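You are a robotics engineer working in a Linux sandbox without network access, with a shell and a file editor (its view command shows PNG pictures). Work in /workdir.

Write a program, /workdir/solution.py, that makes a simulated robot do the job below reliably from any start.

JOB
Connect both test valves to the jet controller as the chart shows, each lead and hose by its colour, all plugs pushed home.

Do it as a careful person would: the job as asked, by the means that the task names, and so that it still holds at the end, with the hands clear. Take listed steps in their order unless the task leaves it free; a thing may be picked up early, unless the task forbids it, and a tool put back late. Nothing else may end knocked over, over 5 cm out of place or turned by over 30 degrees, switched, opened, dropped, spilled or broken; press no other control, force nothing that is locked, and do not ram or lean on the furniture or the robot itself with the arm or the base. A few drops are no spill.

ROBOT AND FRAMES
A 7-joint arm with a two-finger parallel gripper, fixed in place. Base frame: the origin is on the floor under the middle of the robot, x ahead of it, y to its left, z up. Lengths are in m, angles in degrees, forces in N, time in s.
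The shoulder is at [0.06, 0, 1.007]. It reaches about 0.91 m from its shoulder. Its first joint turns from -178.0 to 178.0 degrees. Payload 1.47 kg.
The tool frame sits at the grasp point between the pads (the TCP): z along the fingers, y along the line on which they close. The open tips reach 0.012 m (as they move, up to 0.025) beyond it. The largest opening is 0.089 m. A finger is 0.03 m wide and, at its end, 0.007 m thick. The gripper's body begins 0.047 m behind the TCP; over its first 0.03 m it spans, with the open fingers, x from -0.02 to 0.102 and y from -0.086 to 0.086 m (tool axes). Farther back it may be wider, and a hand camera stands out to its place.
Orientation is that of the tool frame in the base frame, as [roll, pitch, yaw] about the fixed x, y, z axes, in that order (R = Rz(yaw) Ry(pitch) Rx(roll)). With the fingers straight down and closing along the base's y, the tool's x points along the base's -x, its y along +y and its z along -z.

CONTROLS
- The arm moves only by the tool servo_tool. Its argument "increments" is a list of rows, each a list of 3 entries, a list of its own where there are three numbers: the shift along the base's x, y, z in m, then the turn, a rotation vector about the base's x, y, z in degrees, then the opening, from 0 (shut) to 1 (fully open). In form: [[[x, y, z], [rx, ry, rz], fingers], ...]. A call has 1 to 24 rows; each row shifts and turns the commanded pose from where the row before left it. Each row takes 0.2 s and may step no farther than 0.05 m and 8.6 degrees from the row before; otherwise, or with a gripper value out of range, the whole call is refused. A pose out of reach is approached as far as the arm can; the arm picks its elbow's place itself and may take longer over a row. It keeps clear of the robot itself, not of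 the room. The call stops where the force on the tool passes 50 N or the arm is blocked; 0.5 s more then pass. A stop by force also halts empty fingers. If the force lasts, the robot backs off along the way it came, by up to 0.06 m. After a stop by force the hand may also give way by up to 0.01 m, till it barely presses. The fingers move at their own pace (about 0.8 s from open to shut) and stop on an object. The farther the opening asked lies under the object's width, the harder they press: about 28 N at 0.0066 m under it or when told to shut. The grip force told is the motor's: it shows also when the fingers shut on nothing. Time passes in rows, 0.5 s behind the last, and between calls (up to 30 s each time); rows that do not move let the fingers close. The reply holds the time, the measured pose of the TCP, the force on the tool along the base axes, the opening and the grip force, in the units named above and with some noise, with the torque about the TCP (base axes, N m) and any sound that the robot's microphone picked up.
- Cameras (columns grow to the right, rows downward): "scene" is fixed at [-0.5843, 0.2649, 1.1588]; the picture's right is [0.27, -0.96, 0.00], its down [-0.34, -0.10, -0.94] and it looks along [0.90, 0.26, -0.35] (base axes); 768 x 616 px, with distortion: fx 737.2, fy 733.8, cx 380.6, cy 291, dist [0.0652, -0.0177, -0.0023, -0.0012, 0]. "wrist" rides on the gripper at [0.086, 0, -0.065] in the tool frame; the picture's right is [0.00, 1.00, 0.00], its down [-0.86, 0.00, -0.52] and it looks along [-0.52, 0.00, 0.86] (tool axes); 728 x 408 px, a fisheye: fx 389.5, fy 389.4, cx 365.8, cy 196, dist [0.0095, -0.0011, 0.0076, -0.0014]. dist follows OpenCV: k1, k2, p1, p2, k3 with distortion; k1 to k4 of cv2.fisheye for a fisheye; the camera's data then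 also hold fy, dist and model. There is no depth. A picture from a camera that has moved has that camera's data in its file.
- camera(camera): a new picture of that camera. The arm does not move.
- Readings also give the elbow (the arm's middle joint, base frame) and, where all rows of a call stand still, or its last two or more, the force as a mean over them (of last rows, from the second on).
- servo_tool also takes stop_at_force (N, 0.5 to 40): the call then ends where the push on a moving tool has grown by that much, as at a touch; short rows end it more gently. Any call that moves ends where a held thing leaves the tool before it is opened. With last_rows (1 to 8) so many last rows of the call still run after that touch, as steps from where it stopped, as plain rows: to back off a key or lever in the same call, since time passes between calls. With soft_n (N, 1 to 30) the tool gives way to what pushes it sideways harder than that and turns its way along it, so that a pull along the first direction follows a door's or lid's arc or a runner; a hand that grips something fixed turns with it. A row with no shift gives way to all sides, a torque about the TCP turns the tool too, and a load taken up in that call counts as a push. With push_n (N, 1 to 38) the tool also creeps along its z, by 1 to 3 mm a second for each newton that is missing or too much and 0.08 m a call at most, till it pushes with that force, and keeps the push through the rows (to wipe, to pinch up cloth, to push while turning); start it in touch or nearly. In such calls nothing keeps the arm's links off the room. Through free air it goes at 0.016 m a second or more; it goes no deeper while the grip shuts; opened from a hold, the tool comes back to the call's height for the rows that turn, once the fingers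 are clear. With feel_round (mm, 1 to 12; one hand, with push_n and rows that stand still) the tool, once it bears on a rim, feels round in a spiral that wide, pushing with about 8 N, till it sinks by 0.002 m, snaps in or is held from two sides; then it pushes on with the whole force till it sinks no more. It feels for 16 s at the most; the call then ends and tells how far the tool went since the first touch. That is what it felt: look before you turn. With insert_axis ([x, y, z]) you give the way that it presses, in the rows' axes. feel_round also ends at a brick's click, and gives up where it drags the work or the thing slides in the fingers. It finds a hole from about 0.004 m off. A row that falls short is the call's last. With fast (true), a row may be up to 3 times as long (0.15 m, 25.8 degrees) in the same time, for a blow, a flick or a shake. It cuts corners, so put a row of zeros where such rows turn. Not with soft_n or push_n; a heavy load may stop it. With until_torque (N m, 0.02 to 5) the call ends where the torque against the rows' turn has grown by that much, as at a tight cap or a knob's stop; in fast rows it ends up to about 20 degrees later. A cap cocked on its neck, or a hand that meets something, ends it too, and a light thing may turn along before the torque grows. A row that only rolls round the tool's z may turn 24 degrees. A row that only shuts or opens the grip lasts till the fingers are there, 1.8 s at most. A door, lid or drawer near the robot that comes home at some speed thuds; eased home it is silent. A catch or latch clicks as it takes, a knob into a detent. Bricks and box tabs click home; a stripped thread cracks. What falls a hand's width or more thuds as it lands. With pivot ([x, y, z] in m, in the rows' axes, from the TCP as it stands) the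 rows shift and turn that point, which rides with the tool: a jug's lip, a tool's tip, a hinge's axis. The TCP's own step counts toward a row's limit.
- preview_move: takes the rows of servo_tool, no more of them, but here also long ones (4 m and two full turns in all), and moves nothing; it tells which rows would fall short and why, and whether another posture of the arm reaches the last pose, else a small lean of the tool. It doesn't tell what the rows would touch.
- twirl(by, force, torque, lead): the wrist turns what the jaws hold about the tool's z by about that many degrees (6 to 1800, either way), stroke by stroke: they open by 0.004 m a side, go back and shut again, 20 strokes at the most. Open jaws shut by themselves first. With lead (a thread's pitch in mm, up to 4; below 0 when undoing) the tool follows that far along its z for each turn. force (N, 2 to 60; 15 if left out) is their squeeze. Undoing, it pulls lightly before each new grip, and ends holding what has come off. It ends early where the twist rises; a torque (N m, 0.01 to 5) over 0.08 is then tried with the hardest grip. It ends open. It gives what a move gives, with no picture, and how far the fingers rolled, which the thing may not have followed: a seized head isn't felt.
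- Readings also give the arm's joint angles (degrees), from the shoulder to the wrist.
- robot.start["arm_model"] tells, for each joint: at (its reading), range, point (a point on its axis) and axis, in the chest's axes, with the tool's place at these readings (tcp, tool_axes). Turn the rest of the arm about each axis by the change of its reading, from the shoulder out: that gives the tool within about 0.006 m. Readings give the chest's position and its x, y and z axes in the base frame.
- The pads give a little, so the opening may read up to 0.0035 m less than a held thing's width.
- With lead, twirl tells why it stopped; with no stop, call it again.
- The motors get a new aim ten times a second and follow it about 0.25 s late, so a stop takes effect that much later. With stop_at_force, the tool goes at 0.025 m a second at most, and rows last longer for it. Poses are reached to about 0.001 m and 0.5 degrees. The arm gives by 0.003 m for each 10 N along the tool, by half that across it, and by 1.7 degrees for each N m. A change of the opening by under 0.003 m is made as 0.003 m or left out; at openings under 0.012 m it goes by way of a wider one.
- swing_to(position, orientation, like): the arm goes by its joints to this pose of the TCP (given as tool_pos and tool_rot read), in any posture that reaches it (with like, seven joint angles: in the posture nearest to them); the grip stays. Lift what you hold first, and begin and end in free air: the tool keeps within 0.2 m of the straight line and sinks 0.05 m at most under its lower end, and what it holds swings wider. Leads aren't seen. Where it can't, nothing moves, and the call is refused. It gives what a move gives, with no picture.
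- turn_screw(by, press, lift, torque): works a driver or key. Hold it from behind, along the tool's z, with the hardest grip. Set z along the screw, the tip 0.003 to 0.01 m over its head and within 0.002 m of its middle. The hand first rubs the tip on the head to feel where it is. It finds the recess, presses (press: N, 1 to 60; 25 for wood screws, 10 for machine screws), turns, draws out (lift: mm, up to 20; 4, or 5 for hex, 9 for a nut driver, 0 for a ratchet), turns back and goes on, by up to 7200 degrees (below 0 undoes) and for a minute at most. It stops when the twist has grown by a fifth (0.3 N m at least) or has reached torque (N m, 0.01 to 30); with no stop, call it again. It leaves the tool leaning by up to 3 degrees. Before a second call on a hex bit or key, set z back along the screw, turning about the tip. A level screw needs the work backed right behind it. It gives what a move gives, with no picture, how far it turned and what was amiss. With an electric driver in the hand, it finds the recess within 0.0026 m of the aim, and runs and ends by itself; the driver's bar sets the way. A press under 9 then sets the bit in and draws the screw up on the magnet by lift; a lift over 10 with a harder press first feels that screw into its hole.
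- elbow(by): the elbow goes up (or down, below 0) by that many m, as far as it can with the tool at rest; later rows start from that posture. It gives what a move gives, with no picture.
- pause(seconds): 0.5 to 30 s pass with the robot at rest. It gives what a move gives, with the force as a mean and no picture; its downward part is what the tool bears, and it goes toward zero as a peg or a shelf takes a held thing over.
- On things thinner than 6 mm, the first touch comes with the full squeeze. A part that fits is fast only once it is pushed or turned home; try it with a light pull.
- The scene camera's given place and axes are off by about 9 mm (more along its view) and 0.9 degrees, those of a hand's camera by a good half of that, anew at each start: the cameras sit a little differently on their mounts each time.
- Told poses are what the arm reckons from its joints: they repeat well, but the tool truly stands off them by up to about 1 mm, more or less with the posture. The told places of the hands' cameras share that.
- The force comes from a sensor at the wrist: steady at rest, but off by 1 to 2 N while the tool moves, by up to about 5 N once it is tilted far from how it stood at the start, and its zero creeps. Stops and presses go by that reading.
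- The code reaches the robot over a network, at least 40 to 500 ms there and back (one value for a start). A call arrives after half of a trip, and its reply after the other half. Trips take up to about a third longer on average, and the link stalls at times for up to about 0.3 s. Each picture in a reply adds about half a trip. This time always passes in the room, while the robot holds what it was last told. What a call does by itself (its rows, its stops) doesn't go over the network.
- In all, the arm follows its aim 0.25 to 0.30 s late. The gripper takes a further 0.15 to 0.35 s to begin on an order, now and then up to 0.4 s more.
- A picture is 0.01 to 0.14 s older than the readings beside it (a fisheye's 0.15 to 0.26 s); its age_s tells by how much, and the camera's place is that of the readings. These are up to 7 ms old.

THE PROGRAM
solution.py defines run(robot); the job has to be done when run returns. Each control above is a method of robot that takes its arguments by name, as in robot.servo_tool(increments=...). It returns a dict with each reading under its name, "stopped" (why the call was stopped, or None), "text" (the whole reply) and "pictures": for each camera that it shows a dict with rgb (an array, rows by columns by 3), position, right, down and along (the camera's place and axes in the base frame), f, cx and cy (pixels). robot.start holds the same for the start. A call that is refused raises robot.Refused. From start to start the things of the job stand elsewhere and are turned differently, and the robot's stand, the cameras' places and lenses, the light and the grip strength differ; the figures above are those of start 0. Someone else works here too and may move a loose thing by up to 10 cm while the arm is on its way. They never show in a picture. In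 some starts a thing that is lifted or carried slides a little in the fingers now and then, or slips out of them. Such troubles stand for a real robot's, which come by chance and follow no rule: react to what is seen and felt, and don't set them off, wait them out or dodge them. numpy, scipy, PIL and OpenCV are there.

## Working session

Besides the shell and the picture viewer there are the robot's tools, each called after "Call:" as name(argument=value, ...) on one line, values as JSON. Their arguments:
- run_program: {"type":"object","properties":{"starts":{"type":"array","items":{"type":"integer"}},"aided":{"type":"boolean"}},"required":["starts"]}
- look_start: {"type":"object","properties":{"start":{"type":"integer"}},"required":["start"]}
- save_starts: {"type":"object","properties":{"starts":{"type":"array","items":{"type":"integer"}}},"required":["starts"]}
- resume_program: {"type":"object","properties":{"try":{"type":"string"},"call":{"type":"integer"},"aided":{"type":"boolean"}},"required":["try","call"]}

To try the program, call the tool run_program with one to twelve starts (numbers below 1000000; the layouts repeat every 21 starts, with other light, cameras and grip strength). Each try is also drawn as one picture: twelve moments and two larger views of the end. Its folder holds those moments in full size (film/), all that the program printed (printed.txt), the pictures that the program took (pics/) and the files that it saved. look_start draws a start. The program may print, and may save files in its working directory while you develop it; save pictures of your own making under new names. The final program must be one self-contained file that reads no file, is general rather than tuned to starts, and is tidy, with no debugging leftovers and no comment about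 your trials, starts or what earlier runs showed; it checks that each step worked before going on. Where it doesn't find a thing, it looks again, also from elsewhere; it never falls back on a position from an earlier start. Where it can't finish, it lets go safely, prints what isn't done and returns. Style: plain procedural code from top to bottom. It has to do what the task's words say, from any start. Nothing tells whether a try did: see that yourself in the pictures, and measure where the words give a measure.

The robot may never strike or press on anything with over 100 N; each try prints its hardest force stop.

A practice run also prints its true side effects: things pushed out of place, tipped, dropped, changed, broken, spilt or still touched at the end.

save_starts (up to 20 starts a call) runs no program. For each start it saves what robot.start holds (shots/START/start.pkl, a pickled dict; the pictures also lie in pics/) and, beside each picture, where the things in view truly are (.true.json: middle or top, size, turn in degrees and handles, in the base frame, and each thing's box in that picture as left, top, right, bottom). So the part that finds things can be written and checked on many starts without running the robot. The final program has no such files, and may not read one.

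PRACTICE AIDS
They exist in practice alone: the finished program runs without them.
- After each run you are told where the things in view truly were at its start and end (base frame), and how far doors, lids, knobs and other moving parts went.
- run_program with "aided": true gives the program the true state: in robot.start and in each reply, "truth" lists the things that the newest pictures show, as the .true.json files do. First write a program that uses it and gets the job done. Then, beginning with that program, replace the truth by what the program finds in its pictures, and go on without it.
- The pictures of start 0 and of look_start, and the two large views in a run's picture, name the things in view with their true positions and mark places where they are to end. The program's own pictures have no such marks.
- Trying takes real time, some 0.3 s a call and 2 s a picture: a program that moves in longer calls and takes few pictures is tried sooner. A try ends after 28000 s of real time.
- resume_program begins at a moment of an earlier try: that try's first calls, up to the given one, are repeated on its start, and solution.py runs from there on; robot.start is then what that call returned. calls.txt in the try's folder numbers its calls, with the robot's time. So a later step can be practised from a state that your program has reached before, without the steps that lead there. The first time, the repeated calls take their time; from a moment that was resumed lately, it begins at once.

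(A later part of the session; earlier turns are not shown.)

View /workdir/runs/028_start222/film.png

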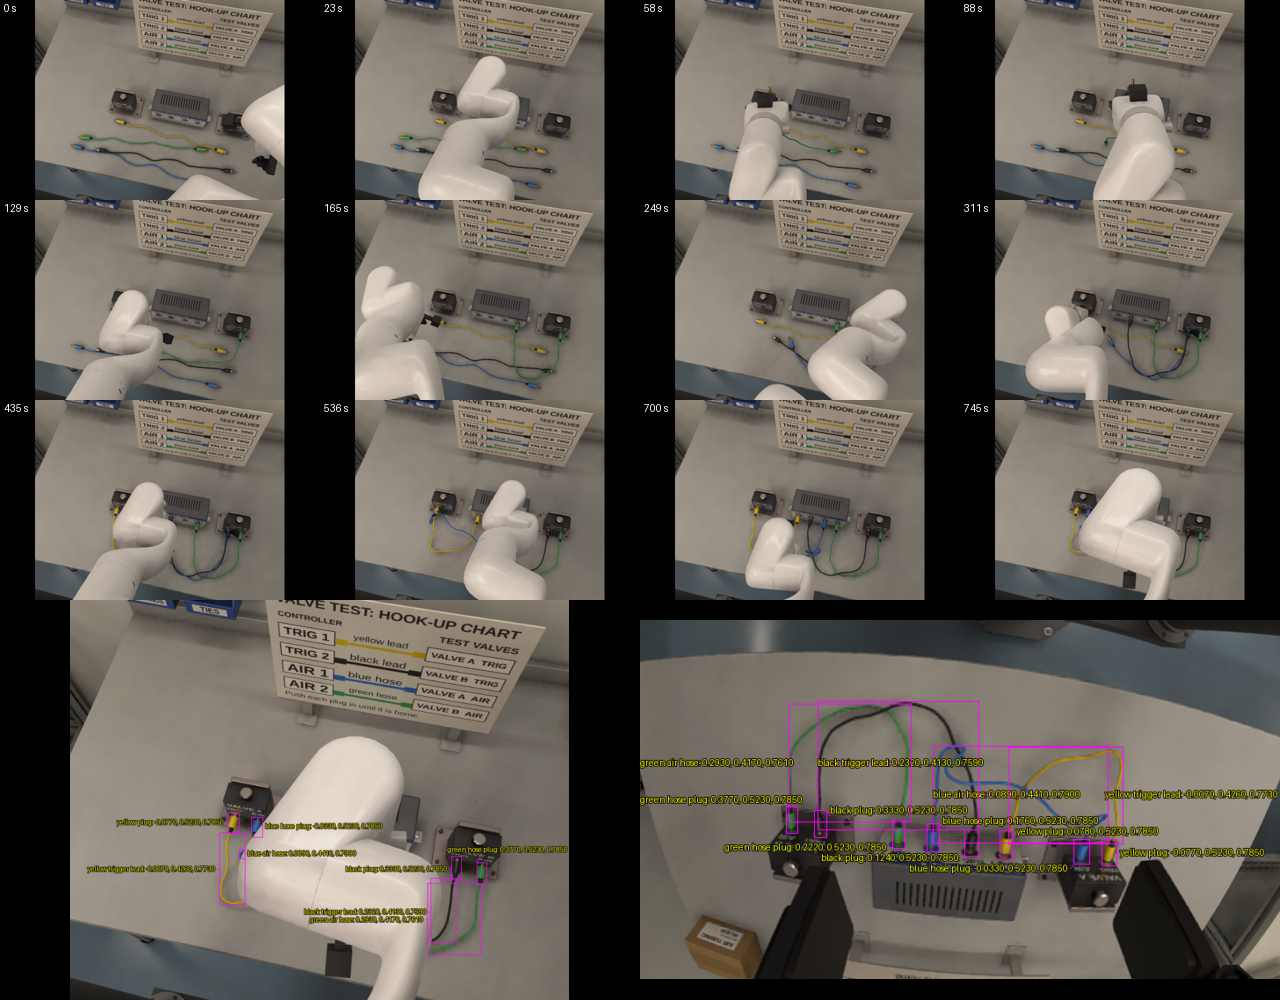

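Call:
run_program(starts=[211,215,216,223,224,226,227,228,229], aided=false)

```text
start 211: the program ran to its end; ended at 595 s after 329 calls; force stops 0; side effects: none; picture: runs/029_start211/film.png
truly, at the start (base frame, m): blue air hose middle [0.365, 0.423, 0.743]; blue hose plug middle [0.119, 0.394, 0.747], turned 97.0 degrees; blue hose plug middle [0.612, 0.449, 0.747], turned 97.0 degrees; black trigger lead middle [0.31, 0.483, 0.744]; black plug middle [0.085, 0.45, 0.747], turned -92.0 degrees; black plug middle [0.536, 0.519, 0.747], turned 99.0 degrees; green air hose middle [0.164, 0.482, 0.743]; green hose plug middle [-0.047, 0.487, 0.747], turned 87.0 degrees; green hose plug middle [0.374, 0.462, 0.747], turned -93.0 degrees; yellow trigger lead middle [0.254, 0.53, 0.743]; yellow plug middle [0.06, 0.541, 0.747], turned 86.0 degrees; yellow plug middle [0.447, 0.516, 0.747], turned 87.0 degrees
truly, at the end (base frame, m): blue air hose middle [0.177, 0.45, 0.762]; blue hose plug middle [0.276, 0.573, 0.785], turned -178.0 degrees; blue hose plug middle [0.067, 0.573, 0.785], turned 178.0 degrees; black trigger lead middle [0.332, 0.461, 0.762]; black plug middle [0.433, 0.573, 0.785], turned -13.0 degrees; black plug middle [0.224, 0.573, 0.785], turned -179.0 degrees; green air hose middle [0.398, 0.466, 0.762]; green hose plug middle [0.477, 0.573, 0.785], turned 6.0 degrees; green hose plug middle [0.322, 0.573, 0.785], turned 179.0 degrees; yellow trigger lead middle [0.097, 0.476, 0.763]; yellow plug middle [0.178, 0.573, 0.785], turned 179.0 degrees; yellow plug middle [0.023, 0.573, 0.785], turned 179.0 degrees
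All eight plugs are home.

start 215: the program ran to its end; ended at 558 s after 313 calls; force stops 0; side effects: none; picture: runs/029_start215/film.png
truly, at the start (base frame, m): blue air hose middle [0.414, 0.385, 0.743]; blue hose plug middle [0.168, 0.356, 0.747], turned -75.0 degrees; blue hose plug middle [0.661, 0.412, 0.747], turned 97.0 degrees; black trigger lead middle [0.289, 0.351, 0.743]; black plug middle [0.06, 0.375, 0.747], turned 84.0 degrees; black plug middle [0.517, 0.324, 0.747], turned 84.0 degrees; green air hose middle [0.372, 0.449, 0.743]; green hose plug middle [0.16, 0.446, 0.747], turned 91.0 degrees; green hose plug middle [0.584, 0.449, 0.747], turned -90.0 degrees; yellow trigger lead middle [0.336, 0.492, 0.743]; yellow plug middle [0.142, 0.492, 0.747], turned 89.0 degrees; yellow plug middle [0.53, 0.487, 0.747], turned 90.0 degrees
truly, at the end (base frame, m): blue air hose middle [0.22, 0.4, 0.765]; blue hose plug middle [0.326, 0.523, 0.785], turned 15.0 degrees; blue hose plug middle [0.117, 0.523, 0.785], turned -1.0 degrees; black trigger lead middle [0.379, 0.41, 0.762]; black plug middle [0.483, 0.523, 0.785], turned 23.0 degrees; black plug middle [0.274, 0.523, 0.785], turned 180.0 degrees; green air hose middle [0.448, 0.416, 0.762]; green hose plug middle [0.527, 0.523, 0.785], turned 148.0 degrees; green hose plug middle [0.372, 0.523, 0.785], turned -180.0 degrees; yellow trigger lead middle [0.149, 0.426, 0.763]; yellow plug middle [0.228, 0.523, 0.785], turned 178.0 degrees; yellow plug middle [0.073, 0.523, 0.785], turned 180.0 degrees
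All eight plugs are home.

start 216: the program ran to its end; ended at 607 s after 318 calls; force stops 1, the hardest at 52 N; side effects: none; picture: runs/029_start216/film.png
truly, at the start (base frame, m): blue air hose middle [0.275, 0.386, 0.743]; blue hose plug middle [0.027, 0.392, 0.747], turned 89.0 degrees; blue hose plug middle [0.523, 0.378, 0.747], turned 88.0 degrees; black trigger lead middle [0.233, 0.464, 0.743]; black plug middle [0.004, 0.479, 0.747], turned 86.0 degrees; black plug middle [0.463, 0.447, 0.747], turned 86.0 degrees; green air hose middle [0.344, 0.484, 0.743]; green hose plug middle [0.132, 0.492, 0.747], turned 88.0 degrees; green hose plug middle [0.556, 0.474, 0.747], turned -93.0 degrees; yellow trigger lead middle [0.312, 0.539, 0.743]; yellow plug middle [0.118, 0.535, 0.747], turned 91.0 degrees; yellow plug middle [0.506, 0.54, 0.747], turned 92.0 degrees
truly, at the end (base frame, m): blue air hose middle [0.275, 0.451, 0.761]; blue hose plug middle [0.376, 0.573, 0.785], turned 6.0 degrees; blue hose plug middle [0.167, 0.573, 0.785], turned 165.0 degrees; black trigger lead middle [0.431, 0.461, 0.762]; black plug middle [0.533, 0.573, 0.785], turned -3.0 degrees; black plug middle [0.324, 0.573, 0.785], turned -164.0 degrees; green air hose middle [0.499, 0.466, 0.762]; green hose plug middle [0.577, 0.573, 0.785], turned 1.0 degrees; green hose plug middle [0.422, 0.573, 0.785], turned 19.0 degrees; yellow trigger lead middle [0.199, 0.476, 0.763]; yellow plug middle [0.278, 0.573, 0.785], turned 179.0 degrees; yellow plug middle [0.123, 0.573, 0.785], turned 178.0 degrees
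All eight plugs are home.

start 223: the program ran to its end; ended at 632 s after 315 calls; force stops 0; side effects: none; picture: runs/029_start223/film.png
truly, at the start (base frame, m): blue air hose middle [0.227, 0.426, 0.744]; blue hose plug middle [-0.018, 0.454, 0.747], turned -99.0 degrees; blue hose plug middle [0.471, 0.393, 0.747], turned 84.0 degrees; black trigger lead middle [0.23, 0.409, 0.743]; black plug middle [0.0, 0.386, 0.747], turned 96.0 degrees; black plug middle [0.459, 0.431, 0.747], turned -88.0 degrees; green air hose middle [0.235, 0.511, 0.743]; green hose plug middle [0.026, 0.538, 0.747], turned 84.0 degrees; green hose plug middle [0.445, 0.485, 0.747], turned -90.0 degrees; yellow trigger lead middle [0.308, 0.525, 0.743]; yellow plug middle [0.116, 0.517, 0.747], turned -70.0 degrees; yellow plug middle [0.5, 0.522, 0.747], turned 87.0 degrees
truly, at the end (base frame, m): blue air hose middle [0.225, 0.451, 0.761]; blue hose plug middle [0.326, 0.573, 0.785], turned -176.0 degrees; blue hose plug middle [0.117, 0.573, 0.785], turned 136.0 degrees; black trigger lead middle [0.381, 0.461, 0.763]; black plug middle [0.483, 0.573, 0.785], turned -9.0 degrees; black plug middle [0.274, 0.573, 0.785], turned -179.0 degrees; green air hose middle [0.444, 0.466, 0.762]; green hose plug middle [0.527, 0.573, 0.785], turned 0.0 degrees; green hose plug middle [0.372, 0.573, 0.785], turned 0.0 degrees; yellow trigger lead middle [0.149, 0.476, 0.763]; yellow plug middle [0.228, 0.573, 0.785], turned 142.0 degrees; yellow plug middle [0.073, 0.573, 0.785], turned 179.0 degrees
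All eight plugs are home.

start 224: the program ran to its end; ended at 654 s after 323 calls; force stops 0; side effects: none; picture: runs/029_start224/film.png
truly, at the start (base frame, m): blue air hose middle [0.395, 0.353, 0.743]; blue hose plug middle [0.147, 0.349, 0.747], turned 92.0 degrees; blue hose plug middle [0.643, 0.344, 0.747], turned 87.0 degrees; black trigger lead middle [0.237, 0.374, 0.743]; black plug middle [0.009, 0.358, 0.747], turned 94.0 degrees; black plug middle [0.467, 0.388, 0.747], turned 94.0 degrees; green air hose middle [0.409, 0.482, 0.743]; green hose plug middle [0.205, 0.435, 0.747], turned 106.0 degrees; green hose plug middle [0.613, 0.527, 0.747], turned -62.0 degrees; yellow trigger lead middle [0.247, 0.483, 0.743]; yellow plug middle [0.053, 0.474, 0.747], turned 92.0 degrees; yellow plug middle [0.441, 0.486, 0.747], turned -89.0 degrees
truly, at the end (base frame, m): blue air hose middle [0.219, 0.4, 0.761]; blue hose plug middle [0.326, 0.523, 0.785], turned 3.0 degrees; blue hose plug middle [0.117, 0.523, 0.785], turned 14.0 degrees; black trigger lead middle [0.378, 0.41, 0.761]; black plug middle [0.483, 0.523, 0.785], turned 7.0 degrees; black plug middle [0.274, 0.523, 0.785], turned -180.0 degrees; green air hose middle [0.445, 0.416, 0.761]; green hose plug middle [0.527, 0.523, 0.785], turned 1.0 degrees; green hose plug middle [0.372, 0.523, 0.785], turned -180.0 degrees; yellow trigger lead middle [0.149, 0.426, 0.763]; yellow plug middle [0.228, 0.523, 0.785], turned 179.0 degrees; yellow plug middle [0.073, 0.523, 0.785], turned 180.0 degrees
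All eight plugs are home.

start 226: the program ran to its end; ended at 620 s after 314 calls; force stops 0; side effects: none; picture: runs/029_start226/film.png
truly, at the start (base frame, m): blue air hose middle [0.4, 0.453, 0.744]; blue hose plug middle [0.156, 0.419, 0.747], turned 99.0 degrees; blue hose plug middle [0.646, 0.48, 0.747], turned -84.0 degrees; black trigger lead middle [0.31, 0.429, 0.743]; black plug middle [0.084, 0.45, 0.747], turned 88.0 degrees; black plug middle [0.535, 0.412, 0.747], turned -79.0 degrees; green air hose middle [0.206, 0.473, 0.743]; green hose plug middle [-0.005, 0.461, 0.747], turned 93.0 degrees; green hose plug middle [0.417, 0.478, 0.747], turned -89.0 degrees; yellow trigger lead middle [0.355, 0.498, 0.743]; yellow plug middle [0.164, 0.529, 0.747], turned -100.0 degrees; yellow plug middle [0.546, 0.467, 0.75], turned 122.0 degrees
truly, at the end (base frame, m): blue air hose middle [0.22, 0.45, 0.761]; blue hose plug middle [0.326, 0.573, 0.785], turned -3.0 degrees; blue hose plug middle [0.118, 0.573, 0.785], turned 12.0 degrees; black trigger lead middle [0.378, 0.461, 0.761]; black plug middle [0.483, 0.573, 0.785], turned 6.0 degrees; black plug middle [0.274, 0.573, 0.785], turned -175.0 degrees; green air hose middle [0.449, 0.466, 0.762]; green hose plug middle [0.527, 0.573, 0.785], turned 1.0 degrees; green hose plug middle [0.372, 0.573, 0.785], turned 0.0 degrees; yellow trigger lead middle [0.148, 0.476, 0.762]; yellow plug middle [0.228, 0.573, 0.785], turned 171.0 degrees; yellow plug middle [0.073, 0.573, 0.785], turned -179.0 degrees
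All eight plugs are home.

start 227: the program ran to its end; ended at 592 s after 305 calls; force stops 0; side effects: none; picture: runs/029_start227/film.png
truly, at the start (base frame, m): blue air hose middle [0.227, 0.39, 0.743]; blue hose plug middle [-0.02, 0.373, 0.747], turned 94.0 degrees; blue hose plug middle [0.475, 0.404, 0.747], turned 94.0 degrees; black trigger lead middle [0.191, 0.481, 0.743]; black plug middle [-0.039, 0.484, 0.747], turned 89.0 degrees; black plug middle [0.421, 0.474, 0.747], turned -92.0 degrees; green air hose middle [0.307, 0.495, 0.743]; green hose plug middle [0.096, 0.507, 0.747], turned 86.0 degrees; green hose plug middle [0.519, 0.48, 0.747], turned -94.0 degrees; yellow trigger lead middle [0.17, 0.537, 0.743]; yellow plug middle [-0.024, 0.533, 0.747], turned 91.0 degrees; yellow plug middle [0.364, 0.537, 0.747], turned 92.0 degrees
truly, at the end (base frame, m): blue air hose middle [0.118, 0.45, 0.761]; blue hose plug middle [0.226, 0.573, 0.785], turned -2.0 degrees; blue hose plug middle [0.018, 0.573, 0.785], turned 7.0 degrees; black trigger lead middle [0.281, 0.461, 0.761]; black plug middle [0.383, 0.573, 0.785], turned 159.0 degrees; black plug middle [0.174, 0.573, 0.785], turned -180.0 degrees; green air hose middle [0.35, 0.466, 0.763]; green hose plug middle [0.427, 0.573, 0.785], turned 9.0 degrees; green hose plug middle [0.272, 0.573, 0.785], turned 178.0 degrees; yellow trigger lead middle [0.053, 0.475, 0.766]; yellow plug middle [0.128, 0.573, 0.785], turned 178.0 degrees; yellow plug middle [-0.027, 0.573, 0.785], turned -180.0 degrees
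All eight plugs are home.

start 228: the program ran to its end; ended at 649 s after 307 calls; force stops 0; side effects: none; picture: runs/029_start228/film.png
truly, at the start (base frame, m): blue air hose middle [0.129, 0.455, 0.743]; blue hose plug middle [-0.118, 0.471, 0.747], turned 86.0 degrees; blue hose plug middle [0.377, 0.437, 0.747], turned 86.0 degrees; black trigger lead middle [0.306, 0.477, 0.743]; black plug middle [0.078, 0.5, 0.747], turned 84.0 degrees; black plug middle [0.535, 0.452, 0.747], turned 84.0 degrees; green air hose middle [0.217, 0.546, 0.743]; green hose plug middle [0.006, 0.541, 0.747], turned 91.0 degrees; green hose plug middle [0.43, 0.549, 0.747], turned -89.0 degrees; yellow trigger lead middle [0.2, 0.589, 0.743]; yellow plug middle [0.006, 0.589, 0.747], turned 90.0 degrees; yellow plug middle [0.394, 0.585, 0.747], turned 90.0 degrees
truly, at the end (base frame, m): blue air hose middle [0.12, 0.5, 0.762]; blue hose plug middle [0.226, 0.623, 0.785], turned -165.0 degrees; blue hose plug middle [0.017, 0.623, 0.785], turned 93.0 degrees; black trigger lead middle [0.281, 0.511, 0.761]; black plug middle [0.383, 0.623, 0.785], turned 68.0 degrees; black plug middle [0.174, 0.623, 0.785], turned -180.0 degrees; green air hose middle [0.343, 0.516, 0.761]; green hose plug middle [0.427, 0.623, 0.785], turned 2.0 degrees; green hose plug middle [0.272, 0.623, 0.785], turned -180.0 degrees; yellow trigger lead middle [0.053, 0.525, 0.766]; yellow plug middle [0.128, 0.623, 0.785], turned 179.0 degrees; yellow plug middle [-0.027, 0.623, 0.785], turned -180.0 degrees
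All eight plugs are home.

start 229: the program ran to its end; ended at 802 s after 372 calls; force stops 0; side effects: none; picture: runs/029_start229/film.png
truly, at the start (base frame, m): blue air hose middle [0.355, 0.456, 0.744]; blue hose plug middle [0.113, 0.4, 0.747], turned -77.0 degrees; blue hose plug middle [0.597, 0.512, 0.747], turned 100.0 degrees; black trigger lead middle [0.184, 0.486, 0.743]; black plug middle [-0.045, 0.512, 0.747], turned 86.0 degrees; black plug middle [0.412, 0.455, 0.747], turned -94.0 degrees; green air hose middle [0.355, 0.497, 0.743]; green hose plug middle [0.152, 0.553, 0.747], turned 76.0 degrees; green hose plug middle [0.558, 0.439, 0.747], turned -98.0 degrees; yellow trigger lead middle [0.224, 0.502, 0.745]; yellow plug middle [0.039, 0.454, 0.747], turned 115.0 degrees; yellow plug middle [0.417, 0.517, 0.747], turned -75.0 degrees
truly, at the end (base frame, m): blue air hose middle [0.175, 0.451, 0.762]; blue hose plug middle [0.276, 0.573, 0.785], turned 169.0 degrees; blue hose plug middle [0.067, 0.573, 0.785], turned 176.0 degrees; black trigger lead middle [0.33, 0.461, 0.762]; black plug middle [0.433, 0.573, 0.785], turned 11.0 degrees; black plug middle [0.224, 0.573, 0.785], turned -33.0 degrees; green air hose middle [0.403, 0.465, 0.763]; green hose plug middle [0.322, 0.573, 0.785], turned -1.0 degrees; green hose plug middle [0.477, 0.573, 0.785], turned -1.0 degrees; yellow trigger lead middle [0.098, 0.476, 0.762]; yellow plug middle [0.178, 0.573, 0.785], turned 156.0 degrees; yellow plug middle [0.023, 0.573, 0.785], turned -90.0 degrees
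All eight plugs are home.
```

```bash
cd /workdir && ls runs/029_start216 && cat runs/029_start216/printed.txt && head -5 runs/029_start216/calls.txt && grep -n -i -E "force|stop|block" runs/029_start216/calls.txt | cut -c1-260 | head -60
```

```text
calls.txt
film
film.png
pics
printed.txt
solution.py
All eight plugs are home.
1 5.5 s servo_tool
2 8.6 s servo_tool
3 8.8 s camera
4 12.2 s servo_tool
5 12.4 s camera
```

View /workdir/runs/029_start216/film.png

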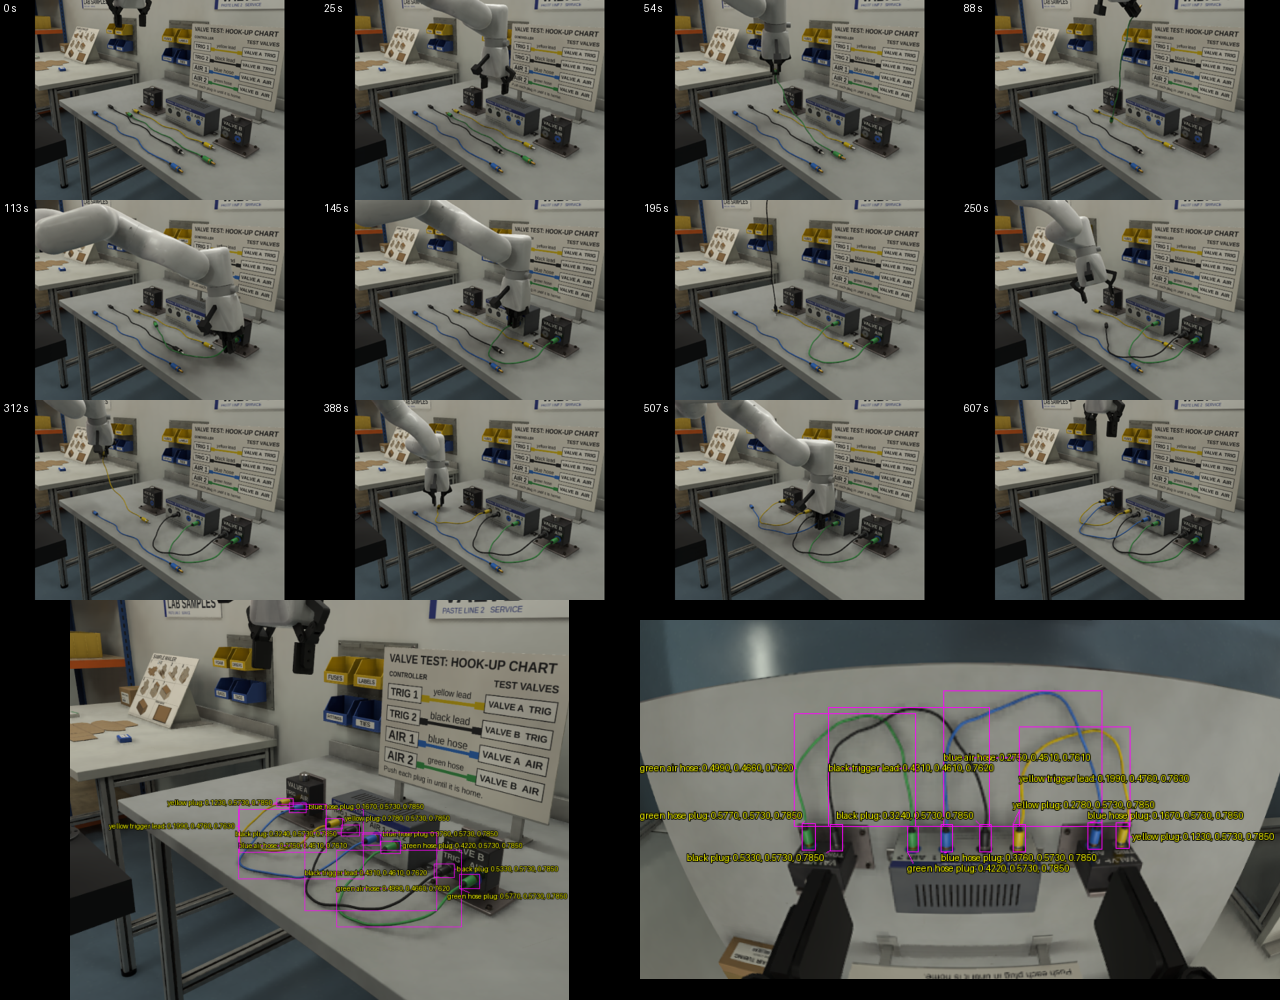

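```bash
cd /workdir && sed -n 1,460p solution.py
```

```text
"""Connects two test valves to the jet controller with four colour-coded leads and hoses."""
import itertools

import cv2
import numpy as np
from scipy import ndimage
from scipy.optimize import least_squares
from scipy.spatial.transform import Rotation

# The hook-up chart: each cable's two sockets, the left one first as seen from the front.
# The cables are connected in this order, from right to left, so that each finds free room on its left.
CHART = {
    "green": ("AIR 2", "VALVE B AIR"),
    "black": ("TRIG 2", "VALVE B TRIG"),
    "yellow": ("VALVE A TRIG", "TRIG 1"),
    "blue": ("VALVE A AIR", "AIR 1"),
}
CABLE_LENGTHS = {"green": 0.425, "black": 0.46, "yellow": 0.39, "blue": 0.495}

# The equipment, in m: each socket's device and place along the row of sockets.
SOCKETS = {
    "VALVE A TRIG": (0, -0.227), "VALVE A AIR": (0, -0.183),
    "TRIG 1": (1, -0.072), "TRIG 2": (1, -0.026), "AIR 1": (1, 0.026), "AIR 2": (1, 0.072),
    "VALVE B TRIG": (2, 0.183), "VALVE B AIR": (2, 0.227),
}
SOCKET_HEIGHT = 0.045
DISC_RADIUS = 0.011
# Each device's blocks: from and to along the row (from its middle), inward, and above the bench.
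VALVE_BLOCKS = (((-0.039, 0.039), (0.0, 0.050), (0.026, 0.093)), ((-0.012, 0.012), (0.008, 0.032), (0.09, 0.110)),
                ((-0.060, 0.060), (-0.013, 0.069), (0.0, 0.007)), ((-0.038, 0.038), (0.040, 0.052), (0.0, 0.10)))
CONTROLLER_BLOCKS = (((-0.098, 0.098), (0.0, 0.081), (0.0, 0.087)), ((-0.115, 0.115), (0.028, 0.052), (0.0, 0.006)))
CHART_BLOCK = ((-0.25, 0.25), (0.24, 0.32), (0.0, 0.37))
DEVICES = ((-0.205, VALVE_BLOCKS), (0.0, CONTROLLER_BLOCKS + (CHART_BLOCK,)), (0.205, VALVE_BLOCKS))
BENCH_DEPTH = 0.24
BENCH_HALF = 0.54
CLEAR_HEIGHT = 0.15
HOVER = 0.115

# A plug, in m. Its place is the middle of its body's front, which meets the socket when it is home.
PLUG_RADIUS = 0.007
PLUG_BODY = 0.030
PLUG_BOOT = 0.008
PLUG_PIN = 0.014
GRIP_BACK = 0.021
SHOULDER_BACK = 0.048
GRIP_OPENING = 0.022
TIGHT_OPENING = 0.018
BAND_OFFSET = 0.001

# Weights on the logarithms of red, green and blue that set each colour off.
TONES = {"yellow": (0.5, 0.5, -1.0), "green": (-0.8, 1.0, -0.2), "blue": (-0.8, -0.2, 1.0), "black": (0.33, 0.33, 0.33)}
# A thin cable shows paler than a plug, by about this factor.
CABLE_GAIN = 2.0

# The hand, in m.
FULL_OPENING = 0.089
CAMERA_PLACE = np.array([0.0863, 0.0, -0.0649])
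CAMERA_ALONG = np.array([-0.515, 0.0, 0.857])

# The arm, in m and degrees, and the mast that stands beside it on the robot's base.
SHOULDER = np.array([0.06, 0.0, 1.007])
UPPER_ARM = 0.298
FOREARM = 0.351
FOREARM_BEND = 12.8
WRIST_LENGTH = 0.247
WRIST_OFFSET = 0.076
MAST = np.array([-0.124, 0.172])

# Close views of the sockets: place along the row, swing of the heading, lean, distance.
SURVEY = ((0.205, -15, 22, 0.19), (0.205, 35, 0, 0.20), (0.03, 0, 25, 0.20), (0.0, 50, 0, 0.22),
          (-0.03, 5, 0, 0.20), (-0.205, 15, 0, 0.20), (-0.205, 50, 20, 0.19))

# Further tilts (lean, roll) that the hand may take to reach a far place, the least first.
TILTS = sorted(itertools.product(range(-30, 61, 3), range(-48, 49, 3)), key=np.linalg.norm)

UP = np.array([0.0, 0.0, 1.0])


class Trouble(Exception):
    """A step did not work; the text says which."""


# ---------------------------------------------------------------- geometry

def unit(v):
    return v / np.linalg.norm(v, axis=-1, keepdims=True)


def turn(axis, degrees):
    return Rotation.from_rotvec(np.asarray(axis, float) * degrees, degrees=True).as_matrix()


def level(heading):
    """The level unit vector with this heading (degrees)."""
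    return np.array([np.cos(np.radians(heading)), np.sin(np.radians(heading)), 0.0])


def wrap(degrees):
    return (degrees + 180.0) % 360.0 - 180.0


def hand_axes(heading, lean=0.0, roll=0.0):
    """Tool axes with the fingers down and the camera looking along the heading.

    lean swings the fingertips forward, roll swings them to the right of the heading.
    """
    ahead = level(heading)
    left = np.cross(UP, ahead)
    return turn(ahead, -roll) @ turn(left, -lean) @ np.column_stack([-ahead, left, -UP])


# ---------------------------------------------------------------- the hand camera

def make_view(picture):
    """A picture with its told pose and its colours balanced on the bench top."""
    rgb = picture["rgb"].astype(np.float32)
    flat = rgb[::4, ::4].reshape(-1, 3)
    bright = flat.sum(1)
    low, high = np.percentile(bright, [60, 90])
    white = np.median(flat[(bright >= low) & (bright <= high)], axis=0)
    u, _, vt = np.linalg.svd(np.column_stack([picture["right"], picture["down"], picture["along"]]))
    return {"image": rgb / np.maximum(white, 1.0), "told_axes": u @ vt,
            "told_place": np.asarray(picture["position"], float),
            "focal": np.array([picture["f"], picture["fy"]]),
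            "centre": np.array([picture["cx"], picture["cy"]]), "dist": np.asarray(picture["dist"])}


def mounted(view, mount):
    """The view with its pose corrected by the mount's error (shift, rotation vector)."""
    return dict(view, place=view["told_place"] + view["told_axes"] @ mount[:3],
                axes=view["told_axes"] @ Rotation.from_rotvec(mount[3:]).as_matrix())


def lens_factor(view, angle):
    k, a2 = view["dist"], angle * angle
    return 1 + a2 * (k[0] + a2 * (k[1] + a2 * (k[2] + a2 * k[3])))


def project(view, points):
    q = (np.asarray(points) - view["place"]) @ view["axes"]
    off = np.hypot(q[..., 0], q[..., 1]) + 1e-12
    angle = np.arctan2(off, q[..., 2])
    return q[..., :2] * (angle * lens_factor(view, angle) / off)[..., None] * view["focal"] + view["centre"]


def rays(view, pixels):
    xy = (np.asarray(pixels, float) - view["centre"]) / view["focal"]
    off = np.linalg.norm(xy, axis=-1, keepdims=True) + 1e-12
    angle = off
    for _ in range(5):
        angle = off / lens_factor(view, angle)
    return np.concatenate([xy / off * np.sin(angle), np.cos(angle)], -1) @ view["axes"].T


def on_plane(view, pixels, point, normal):
    d = rays(view, pixels)
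    return view["place"] + d * ((point - view["place"]) @ normal / (d @ normal))[..., None]


def sample(view, points):
    """The colours at a 2-D array of points; NaN outside the picture."""
    uv = project(view, points).astype(np.float32)
    return cv2.remap(view["image"], uv[..., 0], uv[..., 1], cv2.INTER_LINEAR,
                     borderMode=cv2.BORDER_CONSTANT, borderValue=(np.nan,) * 3)


# ---------------------------------------------------------------- finding the sockets

def find_row(view, height):
    """The row of sockets from its four blue discs: (middle, heading into the sockets) or None."""
    log = np.log(cv2.GaussianBlur(view["image"], (0, 0), 0.8) + 0.03)
    offsets = np.array([at for name, (_, at) in SOCKETS.items() if "AIR" in name])
    spots = []
    for limit in (0.3, 0.45, 0.6, 0.8):
        mask = (log[..., 2] - log[..., 0] > limit) & (log[..., 2] - log[..., 1] > 0.4 * limit)
        _, _, stats, centres = cv2.connectedComponentsWithStats(mask.astype(np.uint8))
        for (_, _, w, h, area), centre in zip(stats[1:], centres[1:]):
            if area < 10 or rays(view, centre)[2] > -0.3:
                continue
            point = on_plane(view, centre, height * UP, UP)
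            size = 2 * DISC_RADIUS * view["focal"][0] / np.linalg.norm(point - view["place"])
            if 0.5 * size < max(w, h) < 1.5 * size and area > 0.35 * w * h:
                spots.append(point)
    spots = np.array(spots)
    best = (0.005, None)
    for first, last in itertools.permutations(spots, 2):
        scale = np.linalg.norm(last - first) / (offsets[-1] - offsets[0])
        if not 0.85 < scale < 1.15:
            continue
        along = unit(last - first)
        wanted = first + np.outer(offsets - offsets[0], along) * scale
        miss = np.linalg.norm(wanted[:, None] - spots, axis=2).min(1).max()
        inward = np.cross(UP, along)
        if miss < best[0] and inward @ (first - view["place"]) > 0:
            middle = view["place"] + (first - along * offsets[0] * scale - view["place"]) / scale
            best = (miss, (middle, np.degrees(np.arctan2(inward[1], inward[0]))))
    return best[1]


def fit_disc(view, centre, inward, reach):
    """The middle of a socket's disc on its face, from the disc's rim, or None."""
    along = np.cross(inward, UP)
    angles = np.linspace(0, 2 * np.pi, 64, endpoint=False)
    ring = np.column_stack([np.cos(angles), np.sin(angles)])
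    spokes = ring[:, :1] * along + ring[:, 1:] * UP
    step = 0.0002
    radii = np.arange(DISC_RADIUS - 0.004, DISC_RADIUS + 0.004, step)

    def rim_strength(middle):
        colours = np.log(sample(view, middle + spokes[:, None] * radii[:, None]) + 0.08)
        return np.linalg.norm(np.nan_to_num(ndimage.gaussian_filter1d(colours, 2.0, axis=1, order=1)), axis=2)

    # Coarse: the place where the whole rim stands out from what surrounds it.
    shifts = np.arange(-reach, reach + 1e-9, 0.0007)
    middles = (centre + shifts[:, None, None] * along + shifts[None, :, None] * UP).reshape(-1, 1, 3)
    inside = np.log(sample(view, middles + spokes[::2] * (DISC_RADIUS - 0.0015)) + 0.08)
    outside = np.log(sample(view, middles + spokes[::2] * (DISC_RADIUS + 0.0015)) + 0.08)
    jump = np.nan_to_num(inside - outside)
    centre = middles[np.argmax(np.linalg.norm(jump.mean(1), axis=1)), 0]
    # Fine: a circle through the sharpest change along each spoke.
    for _ in range(2):
        strength = rim_strength(centre) * np.exp(-((radii - DISC_RADIUS) / 0.003) ** 2)
        strength = np.maximum(strength - 0.5 * strength.max(1, keepdims=True), 0) ** 2
        seen = strength.sum(1) > 0
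        if seen.sum() < 40:
            return None
        rim = (strength[seen] @ radii) / strength[seen].sum(1)
        basis = np.column_stack([ring[seen], np.ones(seen.sum())])
        fit = least_squares(lambda x: (basis @ x - rim) * 1000, [0, 0, DISC_RADIUS],
                            loss="cauchy", f_scale=0.25, x_scale=0.001)
        centre = centre + fit.x[0] * along + fit.x[1] * UP
    if (np.abs(fit.fun) < 0.5).sum() < 40 or abs(fit.x[2] - DISC_RADIUS) > 0.0012:
        return None
    return centre


def socket_places(row):
    """Each socket's place, from the row's heading and the three devices' origins."""
    along = np.cross(level(row["heading"]), UP)
    return {name: row["origins"][device] + along * at for name, (device, at) in SOCKETS.items()}


def adjust(views, row):
    """Fits the row of sockets and the camera's mount to several views: (row, mount) or None."""
    x = np.concatenate([np.zeros(6), [np.radians(row["heading"])], np.ravel(row["origins"])])

    def as_row(x):
        return {"heading": np.degrees(x[6]), "origins": x[7:].reshape(3, 3)}

    def misses(x):
        places = socket_places(as_row(x))
        out = [x[:3] / 0.005, x[3:6] / 0.009, (x[9::3] - x[9::3].mean()) / 0.001]
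        for view, found in zip(views, sightings):
            if found:
                view = mounted(view, x[:6])
                points = np.array([places[name] for name in found])
                scale = np.linalg.norm(points - view["place"], axis=1) / view["focal"][0] / 0.0004
                out.append(((project(view, points) - list(found.values())) * scale[:, None]).ravel())
        return np.concatenate(out)

    for reach in (0.016, 0.004):
        sightings = []
        for view in views:
            view, found = mounted(view, x[:6]), {}
            for name, place in socket_places(as_row(x)).items():
                sight = place - view["place"]
                if np.linalg.norm(sight) < 0.33 and unit(sight) @ level(np.degrees(x[6])) > 0.3:
                    disc = fit_disc(view, place, level(np.degrees(x[6])), reach)
                    if disc is not None:
                        found[name] = project(view, disc)
            sightings.append(found)
        for device in range(3):
            if sum(any(SOCKETS[name][0] == device for name in found) for found in sightings) < 2:
                return None
        fit = least_squares(misses, x, loss="soft_l1", x_scale=0.001)
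        x = fit.x
    return (as_row(x), x[:6]) if np.median(np.abs(fit.fun)) < 1.5 else None


# ---------------------------------------------------------------- the shapes of the hand and the equipment

def finger_tip(width):
    """How far the fingertips reach beyond the TCP at this opening."""
    return np.sqrt(0.055 ** 2 - (width / 2 - 0.009) ** 2) - 0.0304


def hand_blocks(width):
    """The hand as blocks in the tool frame: fingers, their joints, knuckles, body, camera and motor."""
    tip, half = finger_tip(width), width / 2
    swing = np.arcsin((half - 0.009) / 0.055) + np.radians(29)
    side = [((-0.015, 0.015), (half, half + 0.007), (tip - 0.022, tip)),
            ((-0.016, 0.016), (half, half + 0.015), (tip - 0.050, tip - 0.022)),
            ((-0.016, 0.016), (half, half + 0.034), (tip - 0.072, tip - 0.050)),
            ((-0.012, 0.012), (0.02, 0.035 + 0.054 * np.sin(swing)), (-0.10, 0.054 * np.cos(swing) - 0.091)),
            ((-0.022, 0.022), (0.0, 0.050), (-0.12, -0.047))]
    mirrored = [(x, (-y[1], -y[0]), z) for x, y, z in side]
    return np.array(side + mirrored + [((0.02, 0.102), (-0.025, 0.025), (-0.12, -0.047)),
                                       ((-0.06, 0.0), (-0.02, 0.02), (-0.13, -0.08))])


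def block_points(block, count=2):
    """A grid of points through a block; with a count of two, its corners."""
    return np.array(list(itertools.product(*(np.linspace(low, high, count) for low, high in block))))


def row_frame(job):
    """The bench point under the middle of the sockets, and the axes along the row, inward and up."""
    inward = level(job["row"]["heading"])
    return job["row"]["origins"].mean(0) - SOCKET_HEIGHT * UP, np.column_stack([np.cross(inward, UP), inward, UP])


def equipment_blocks(job):
    """The devices, and the plugs that stick in them, as blocks in the row's frame."""
    origin, axes = row_frame(job)
    blocks = []
    for (at, shapes), middle in zip(DEVICES, job["row"]["origins"]):
        shift = (middle - origin) @ axes * (1, 1, 0) + (at, 0, 0)
        blocks += [np.array(shape) + shift[:, None] for shape in shapes]
    for name in job["filled"]:
        place = (socket_places(job["row"])[name] - origin) @ axes
        blocks.append(place[:, None] + np.array([(-0.008, 0.008), (-0.042, 0.0), (-0.008, 0.008)]))
    return np.array(blocks)


def clearance(job, place, axes, width):
    """The least distance between the hand at this pose and the equipment."""
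    origin, frame = row_frame(job)
    points = np.concatenate([block_points(block, 5) for block in hand_blocks(width)])
    points = ((place + points @ axes.T - origin) @ frame)[:, None]
    blocks = equipment_blocks(job)
    outside = np.maximum(blocks[..., 0] - points, points - blocks[..., 1])
    return (np.linalg.norm(np.maximum(outside, 0), axis=2) + np.minimum(outside.max(2), 0)).min()


def hidden_mask(job, view):
    """The pixels that show the hand or the equipment."""
    origin, frame = row_frame(job)
    shapes = [origin + block_points(block, 4) @ frame.T for block in equipment_blocks(job)]
    place, axes, width = view["hand"]
    shapes += [place + block_points(block, 4) @ axes.T for block in hand_blocks(width)[[0, 1, 2, 5, 6, 7]]]
    mask = np.zeros(view["image"].shape[:2], np.uint8)
    for points in shapes:
        points = points[(points - view["place"]) @ view["axes"][:, 2] > 0.01]
        if len(points):
            cv2.fillConvexPoly(mask, cv2.convexHull(project(view, points).round().astype(np.int32)), 1)
    return cv2.dilate(mask, np.ones((5, 5), np.uint8)) > 0


# ---------------------------------------------------------------- what the arm can reach

def bearing(place):
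    """The heading from the shoulder to a place."""
    return np.degrees(np.arctan2(*(place - SHOULDER)[1::-1]))


def wrist_heading(place, heading):
    """The heading, plus or minus full turns, that lies within the wrist's range at this place."""
    middle = bearing(place) + 168
    return middle + wrap(heading - middle)


def arm_fits(place, angles, swivel, spare):
    """Tells whether the arm, its elbow swivelled to the right, takes a pose within its ranges and clear of the mast."""
    axes = hand_axes(*angles)
    down, outward = axes[:, 2], level(bearing(place))
    for _ in range(6):
        wrist = place - down * WRIST_LENGTH - outward * WRIST_OFFSET
        span, line = np.linalg.norm(wrist - SHOULDER), unit(wrist - SHOULDER)
        hinge = turn(line, swivel) @ level(bearing(wrist) + 90)
        opening = np.arccos(np.clip((UPPER_ARM ** 2 + span ** 2 - FOREARM ** 2) / (2 * UPPER_ARM * span), -1, 1))
        elbow = SHOULDER + turn(hinge, -np.degrees(opening)) @ line * UPPER_ARM
        forearm = turn(hinge, FOREARM_BEND) @ unit(wrist - elbow)
        outward = unit(forearm - down * (forearm @ down))
        outward *= np.sign(outward @ np.cross(down, hinge) + 1e-9)
    last_joint = bearing(wrist) + 180 - angles[0]
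    last_joint += wrap(np.degrees(np.arctan2(-outward @ axes[:, 1], outward @ axes[:, 0])) - last_joint)
    to_mast = np.linalg.norm(np.linspace(elbow, wrist, 12)[:, :2] - MAST, axis=1)
    return (0.30 < span < 0.632 - spare and abs(last_joint) < 171
            and to_mast[0] > 0.125 + spare / 2 and to_mast.min() > 0.115 + 0.001 * swivel + spare / 2)


def reachable(place, angles, spare=0.0):
    return any(arm_fits(place, angles, swivel, spare) for swivel in ((0, 10, 20) if bearing(place) > 95 else (0,)))


def tilt_to_reach(place, angles):
    """The angles nearest to the given ones with which the arm reaches a place with room to spare."""
    for more in TILTS:
        if reachable(place, np.add(angles, (0, *more)), 0.012):
            return np.add(angles, (0, *more))
    raise Trouble("a place is out of reach")


# ---------------------------------------------------------------- finding plugs and cables

def ramp(value, zero, one):
    return np.clip((value - zero) / (one - zero), 0, 1)


def with_maps(job, view, gain=1.0):
    """The view with maps of how much each pixel looks like each cable's colour; NaN where it is hidden."""
    image = cv2.GaussianBlur(view["image"], (0, 0), 0.7)
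    red, green, blue = np.moveaxis(np.log(image + 0.05), -1, 0)
    bright = image.max(2)
    size = int(0.035 * view["focal"][0] / (view["place"][2] - row_frame(job)[0][2]))
    ground = cv2.morphologyEx(image.min(2), cv2.MORPH_CLOSE, np.ones((size, size), np.uint8))
    yellowish = ramp(red - green, -0.3, -0.1) * ramp(red - green, 0.42, 0.26)
    maps = {"yellow": ramp(gain * (green - blue), 0.35, 0.8) * yellowish,
            "green": ramp(gain * (green - np.maximum(red, blue)), 0.10, 0.35),
            "blue": ramp(gain * (blue - green), 0.20, 0.40) * ramp(bright, 0.2, 0.4)}
    maps["black"] = ramp(bright / (ground + 0.01), 0.66, 0.42) * ramp(sum(maps.values()), 0.8, 0.2) * ramp(ground, 0.4, 0.55)
    hidden = hidden_mask(job, view)
    return dict(view, maps={colour: np.where(hidden, np.nan, value).astype(np.float32) for colour, value in maps.items()})


def read_map(view, colour, points):
    """A colour's map at a 2-D array of points; NaN where the view does not show them."""
    uv = project(view, points).astype(np.float32)
    return cv2.remap(view["maps"][colour], uv[..., 0], uv[..., 1], cv2.INTER_LINEAR,
                     borderMode=cv2.BORDER_CONSTANT, borderValue=np.nan)


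def plug_pattern():
    """Test points on and around a plug: along, across, toward the camera, weight, whether black."""
    parts = [(1.0, False, np.arange(-29, -8, 2.5), 7.0, (-60, -30, 0, 30, 60)),        # body
             (-0.8, False, np.arange(-29, 0, 2.5), 8.3, (-90, 90)),                    # beside it
             (-0.35, False, (-6.3, -5, -3.7), 7.0, (-40, 0, 40)),                      # metal band
             (0.1, False, (-1.2,), 7.0, (-40, 0, 40)),                                 # front rim
             (-0.25, False, (2.0, 4.5), 5.5, (-90, 90)),                               # beside the pin
             (0.4, True, (-32, -34, -36.5), 3.2, (-40, 0, 40)),                        # boot
             (-0.3, False, (-32.5, -36), 6.5, (-90, 90)),                              # beside the boot
             (0.2, False, (-40, -43), 2.2, (0,))]                                      # cable
    return np.array([(s / 1000, radius / 1000 * np.sin(angle), radius / 1000 * np.cos(angle),
                      weight / len(along) / len(around), black)
                     for weight, black, along, radius, around in parts for s in along for angle in np.radians(around)])


PATTERN = plug_pattern()


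def plug_axis(pose):
    """The way a plug points; its pose is x, y, z, heading and rise (degrees)."""
    heading, rise = np.radians(pose[..., 3]), np.radians(pose[..., 4])
    return np.stack([np.cos(heading) * np.cos(rise), np.sin(heading) * np.cos(rise), np.sin(rise)], -1)


def plug_scores(views, colour, poses):
    """How well a plug of this colour at each of the poses explains the views: 1 at best."""
    axis, total = plug_axis(poses), 0.0
    for view in views:
        across = unit(np.cross(axis, view["place"] - poses[:, :3]))
        points = poses[:, None, :3] + PATTERN[:, :3] @ np.stack([axis, across, np.cross(across, axis)], 1)
        seen = np.where(PATTERN[:, 4] > 0, read_map(view, "black", points), read_map(view, colour, points))
        total += np.nan_to_num(seen, nan=0.25) @ PATTERN[:, 3]
    return total / len(views) / np.maximum(PATTERN[:, 3], 0).sum()


def refine_plug(views, colour, pose, free):
    """Climbs to the best pose nearby; with free, the plug need not lie flat. Returns (score, pose)."""
    ways = np.array(list(itertools.product(*([(0, -1, 1)] * 3 + [(0, -1, 1) if free else (0,)] * 2))))
```

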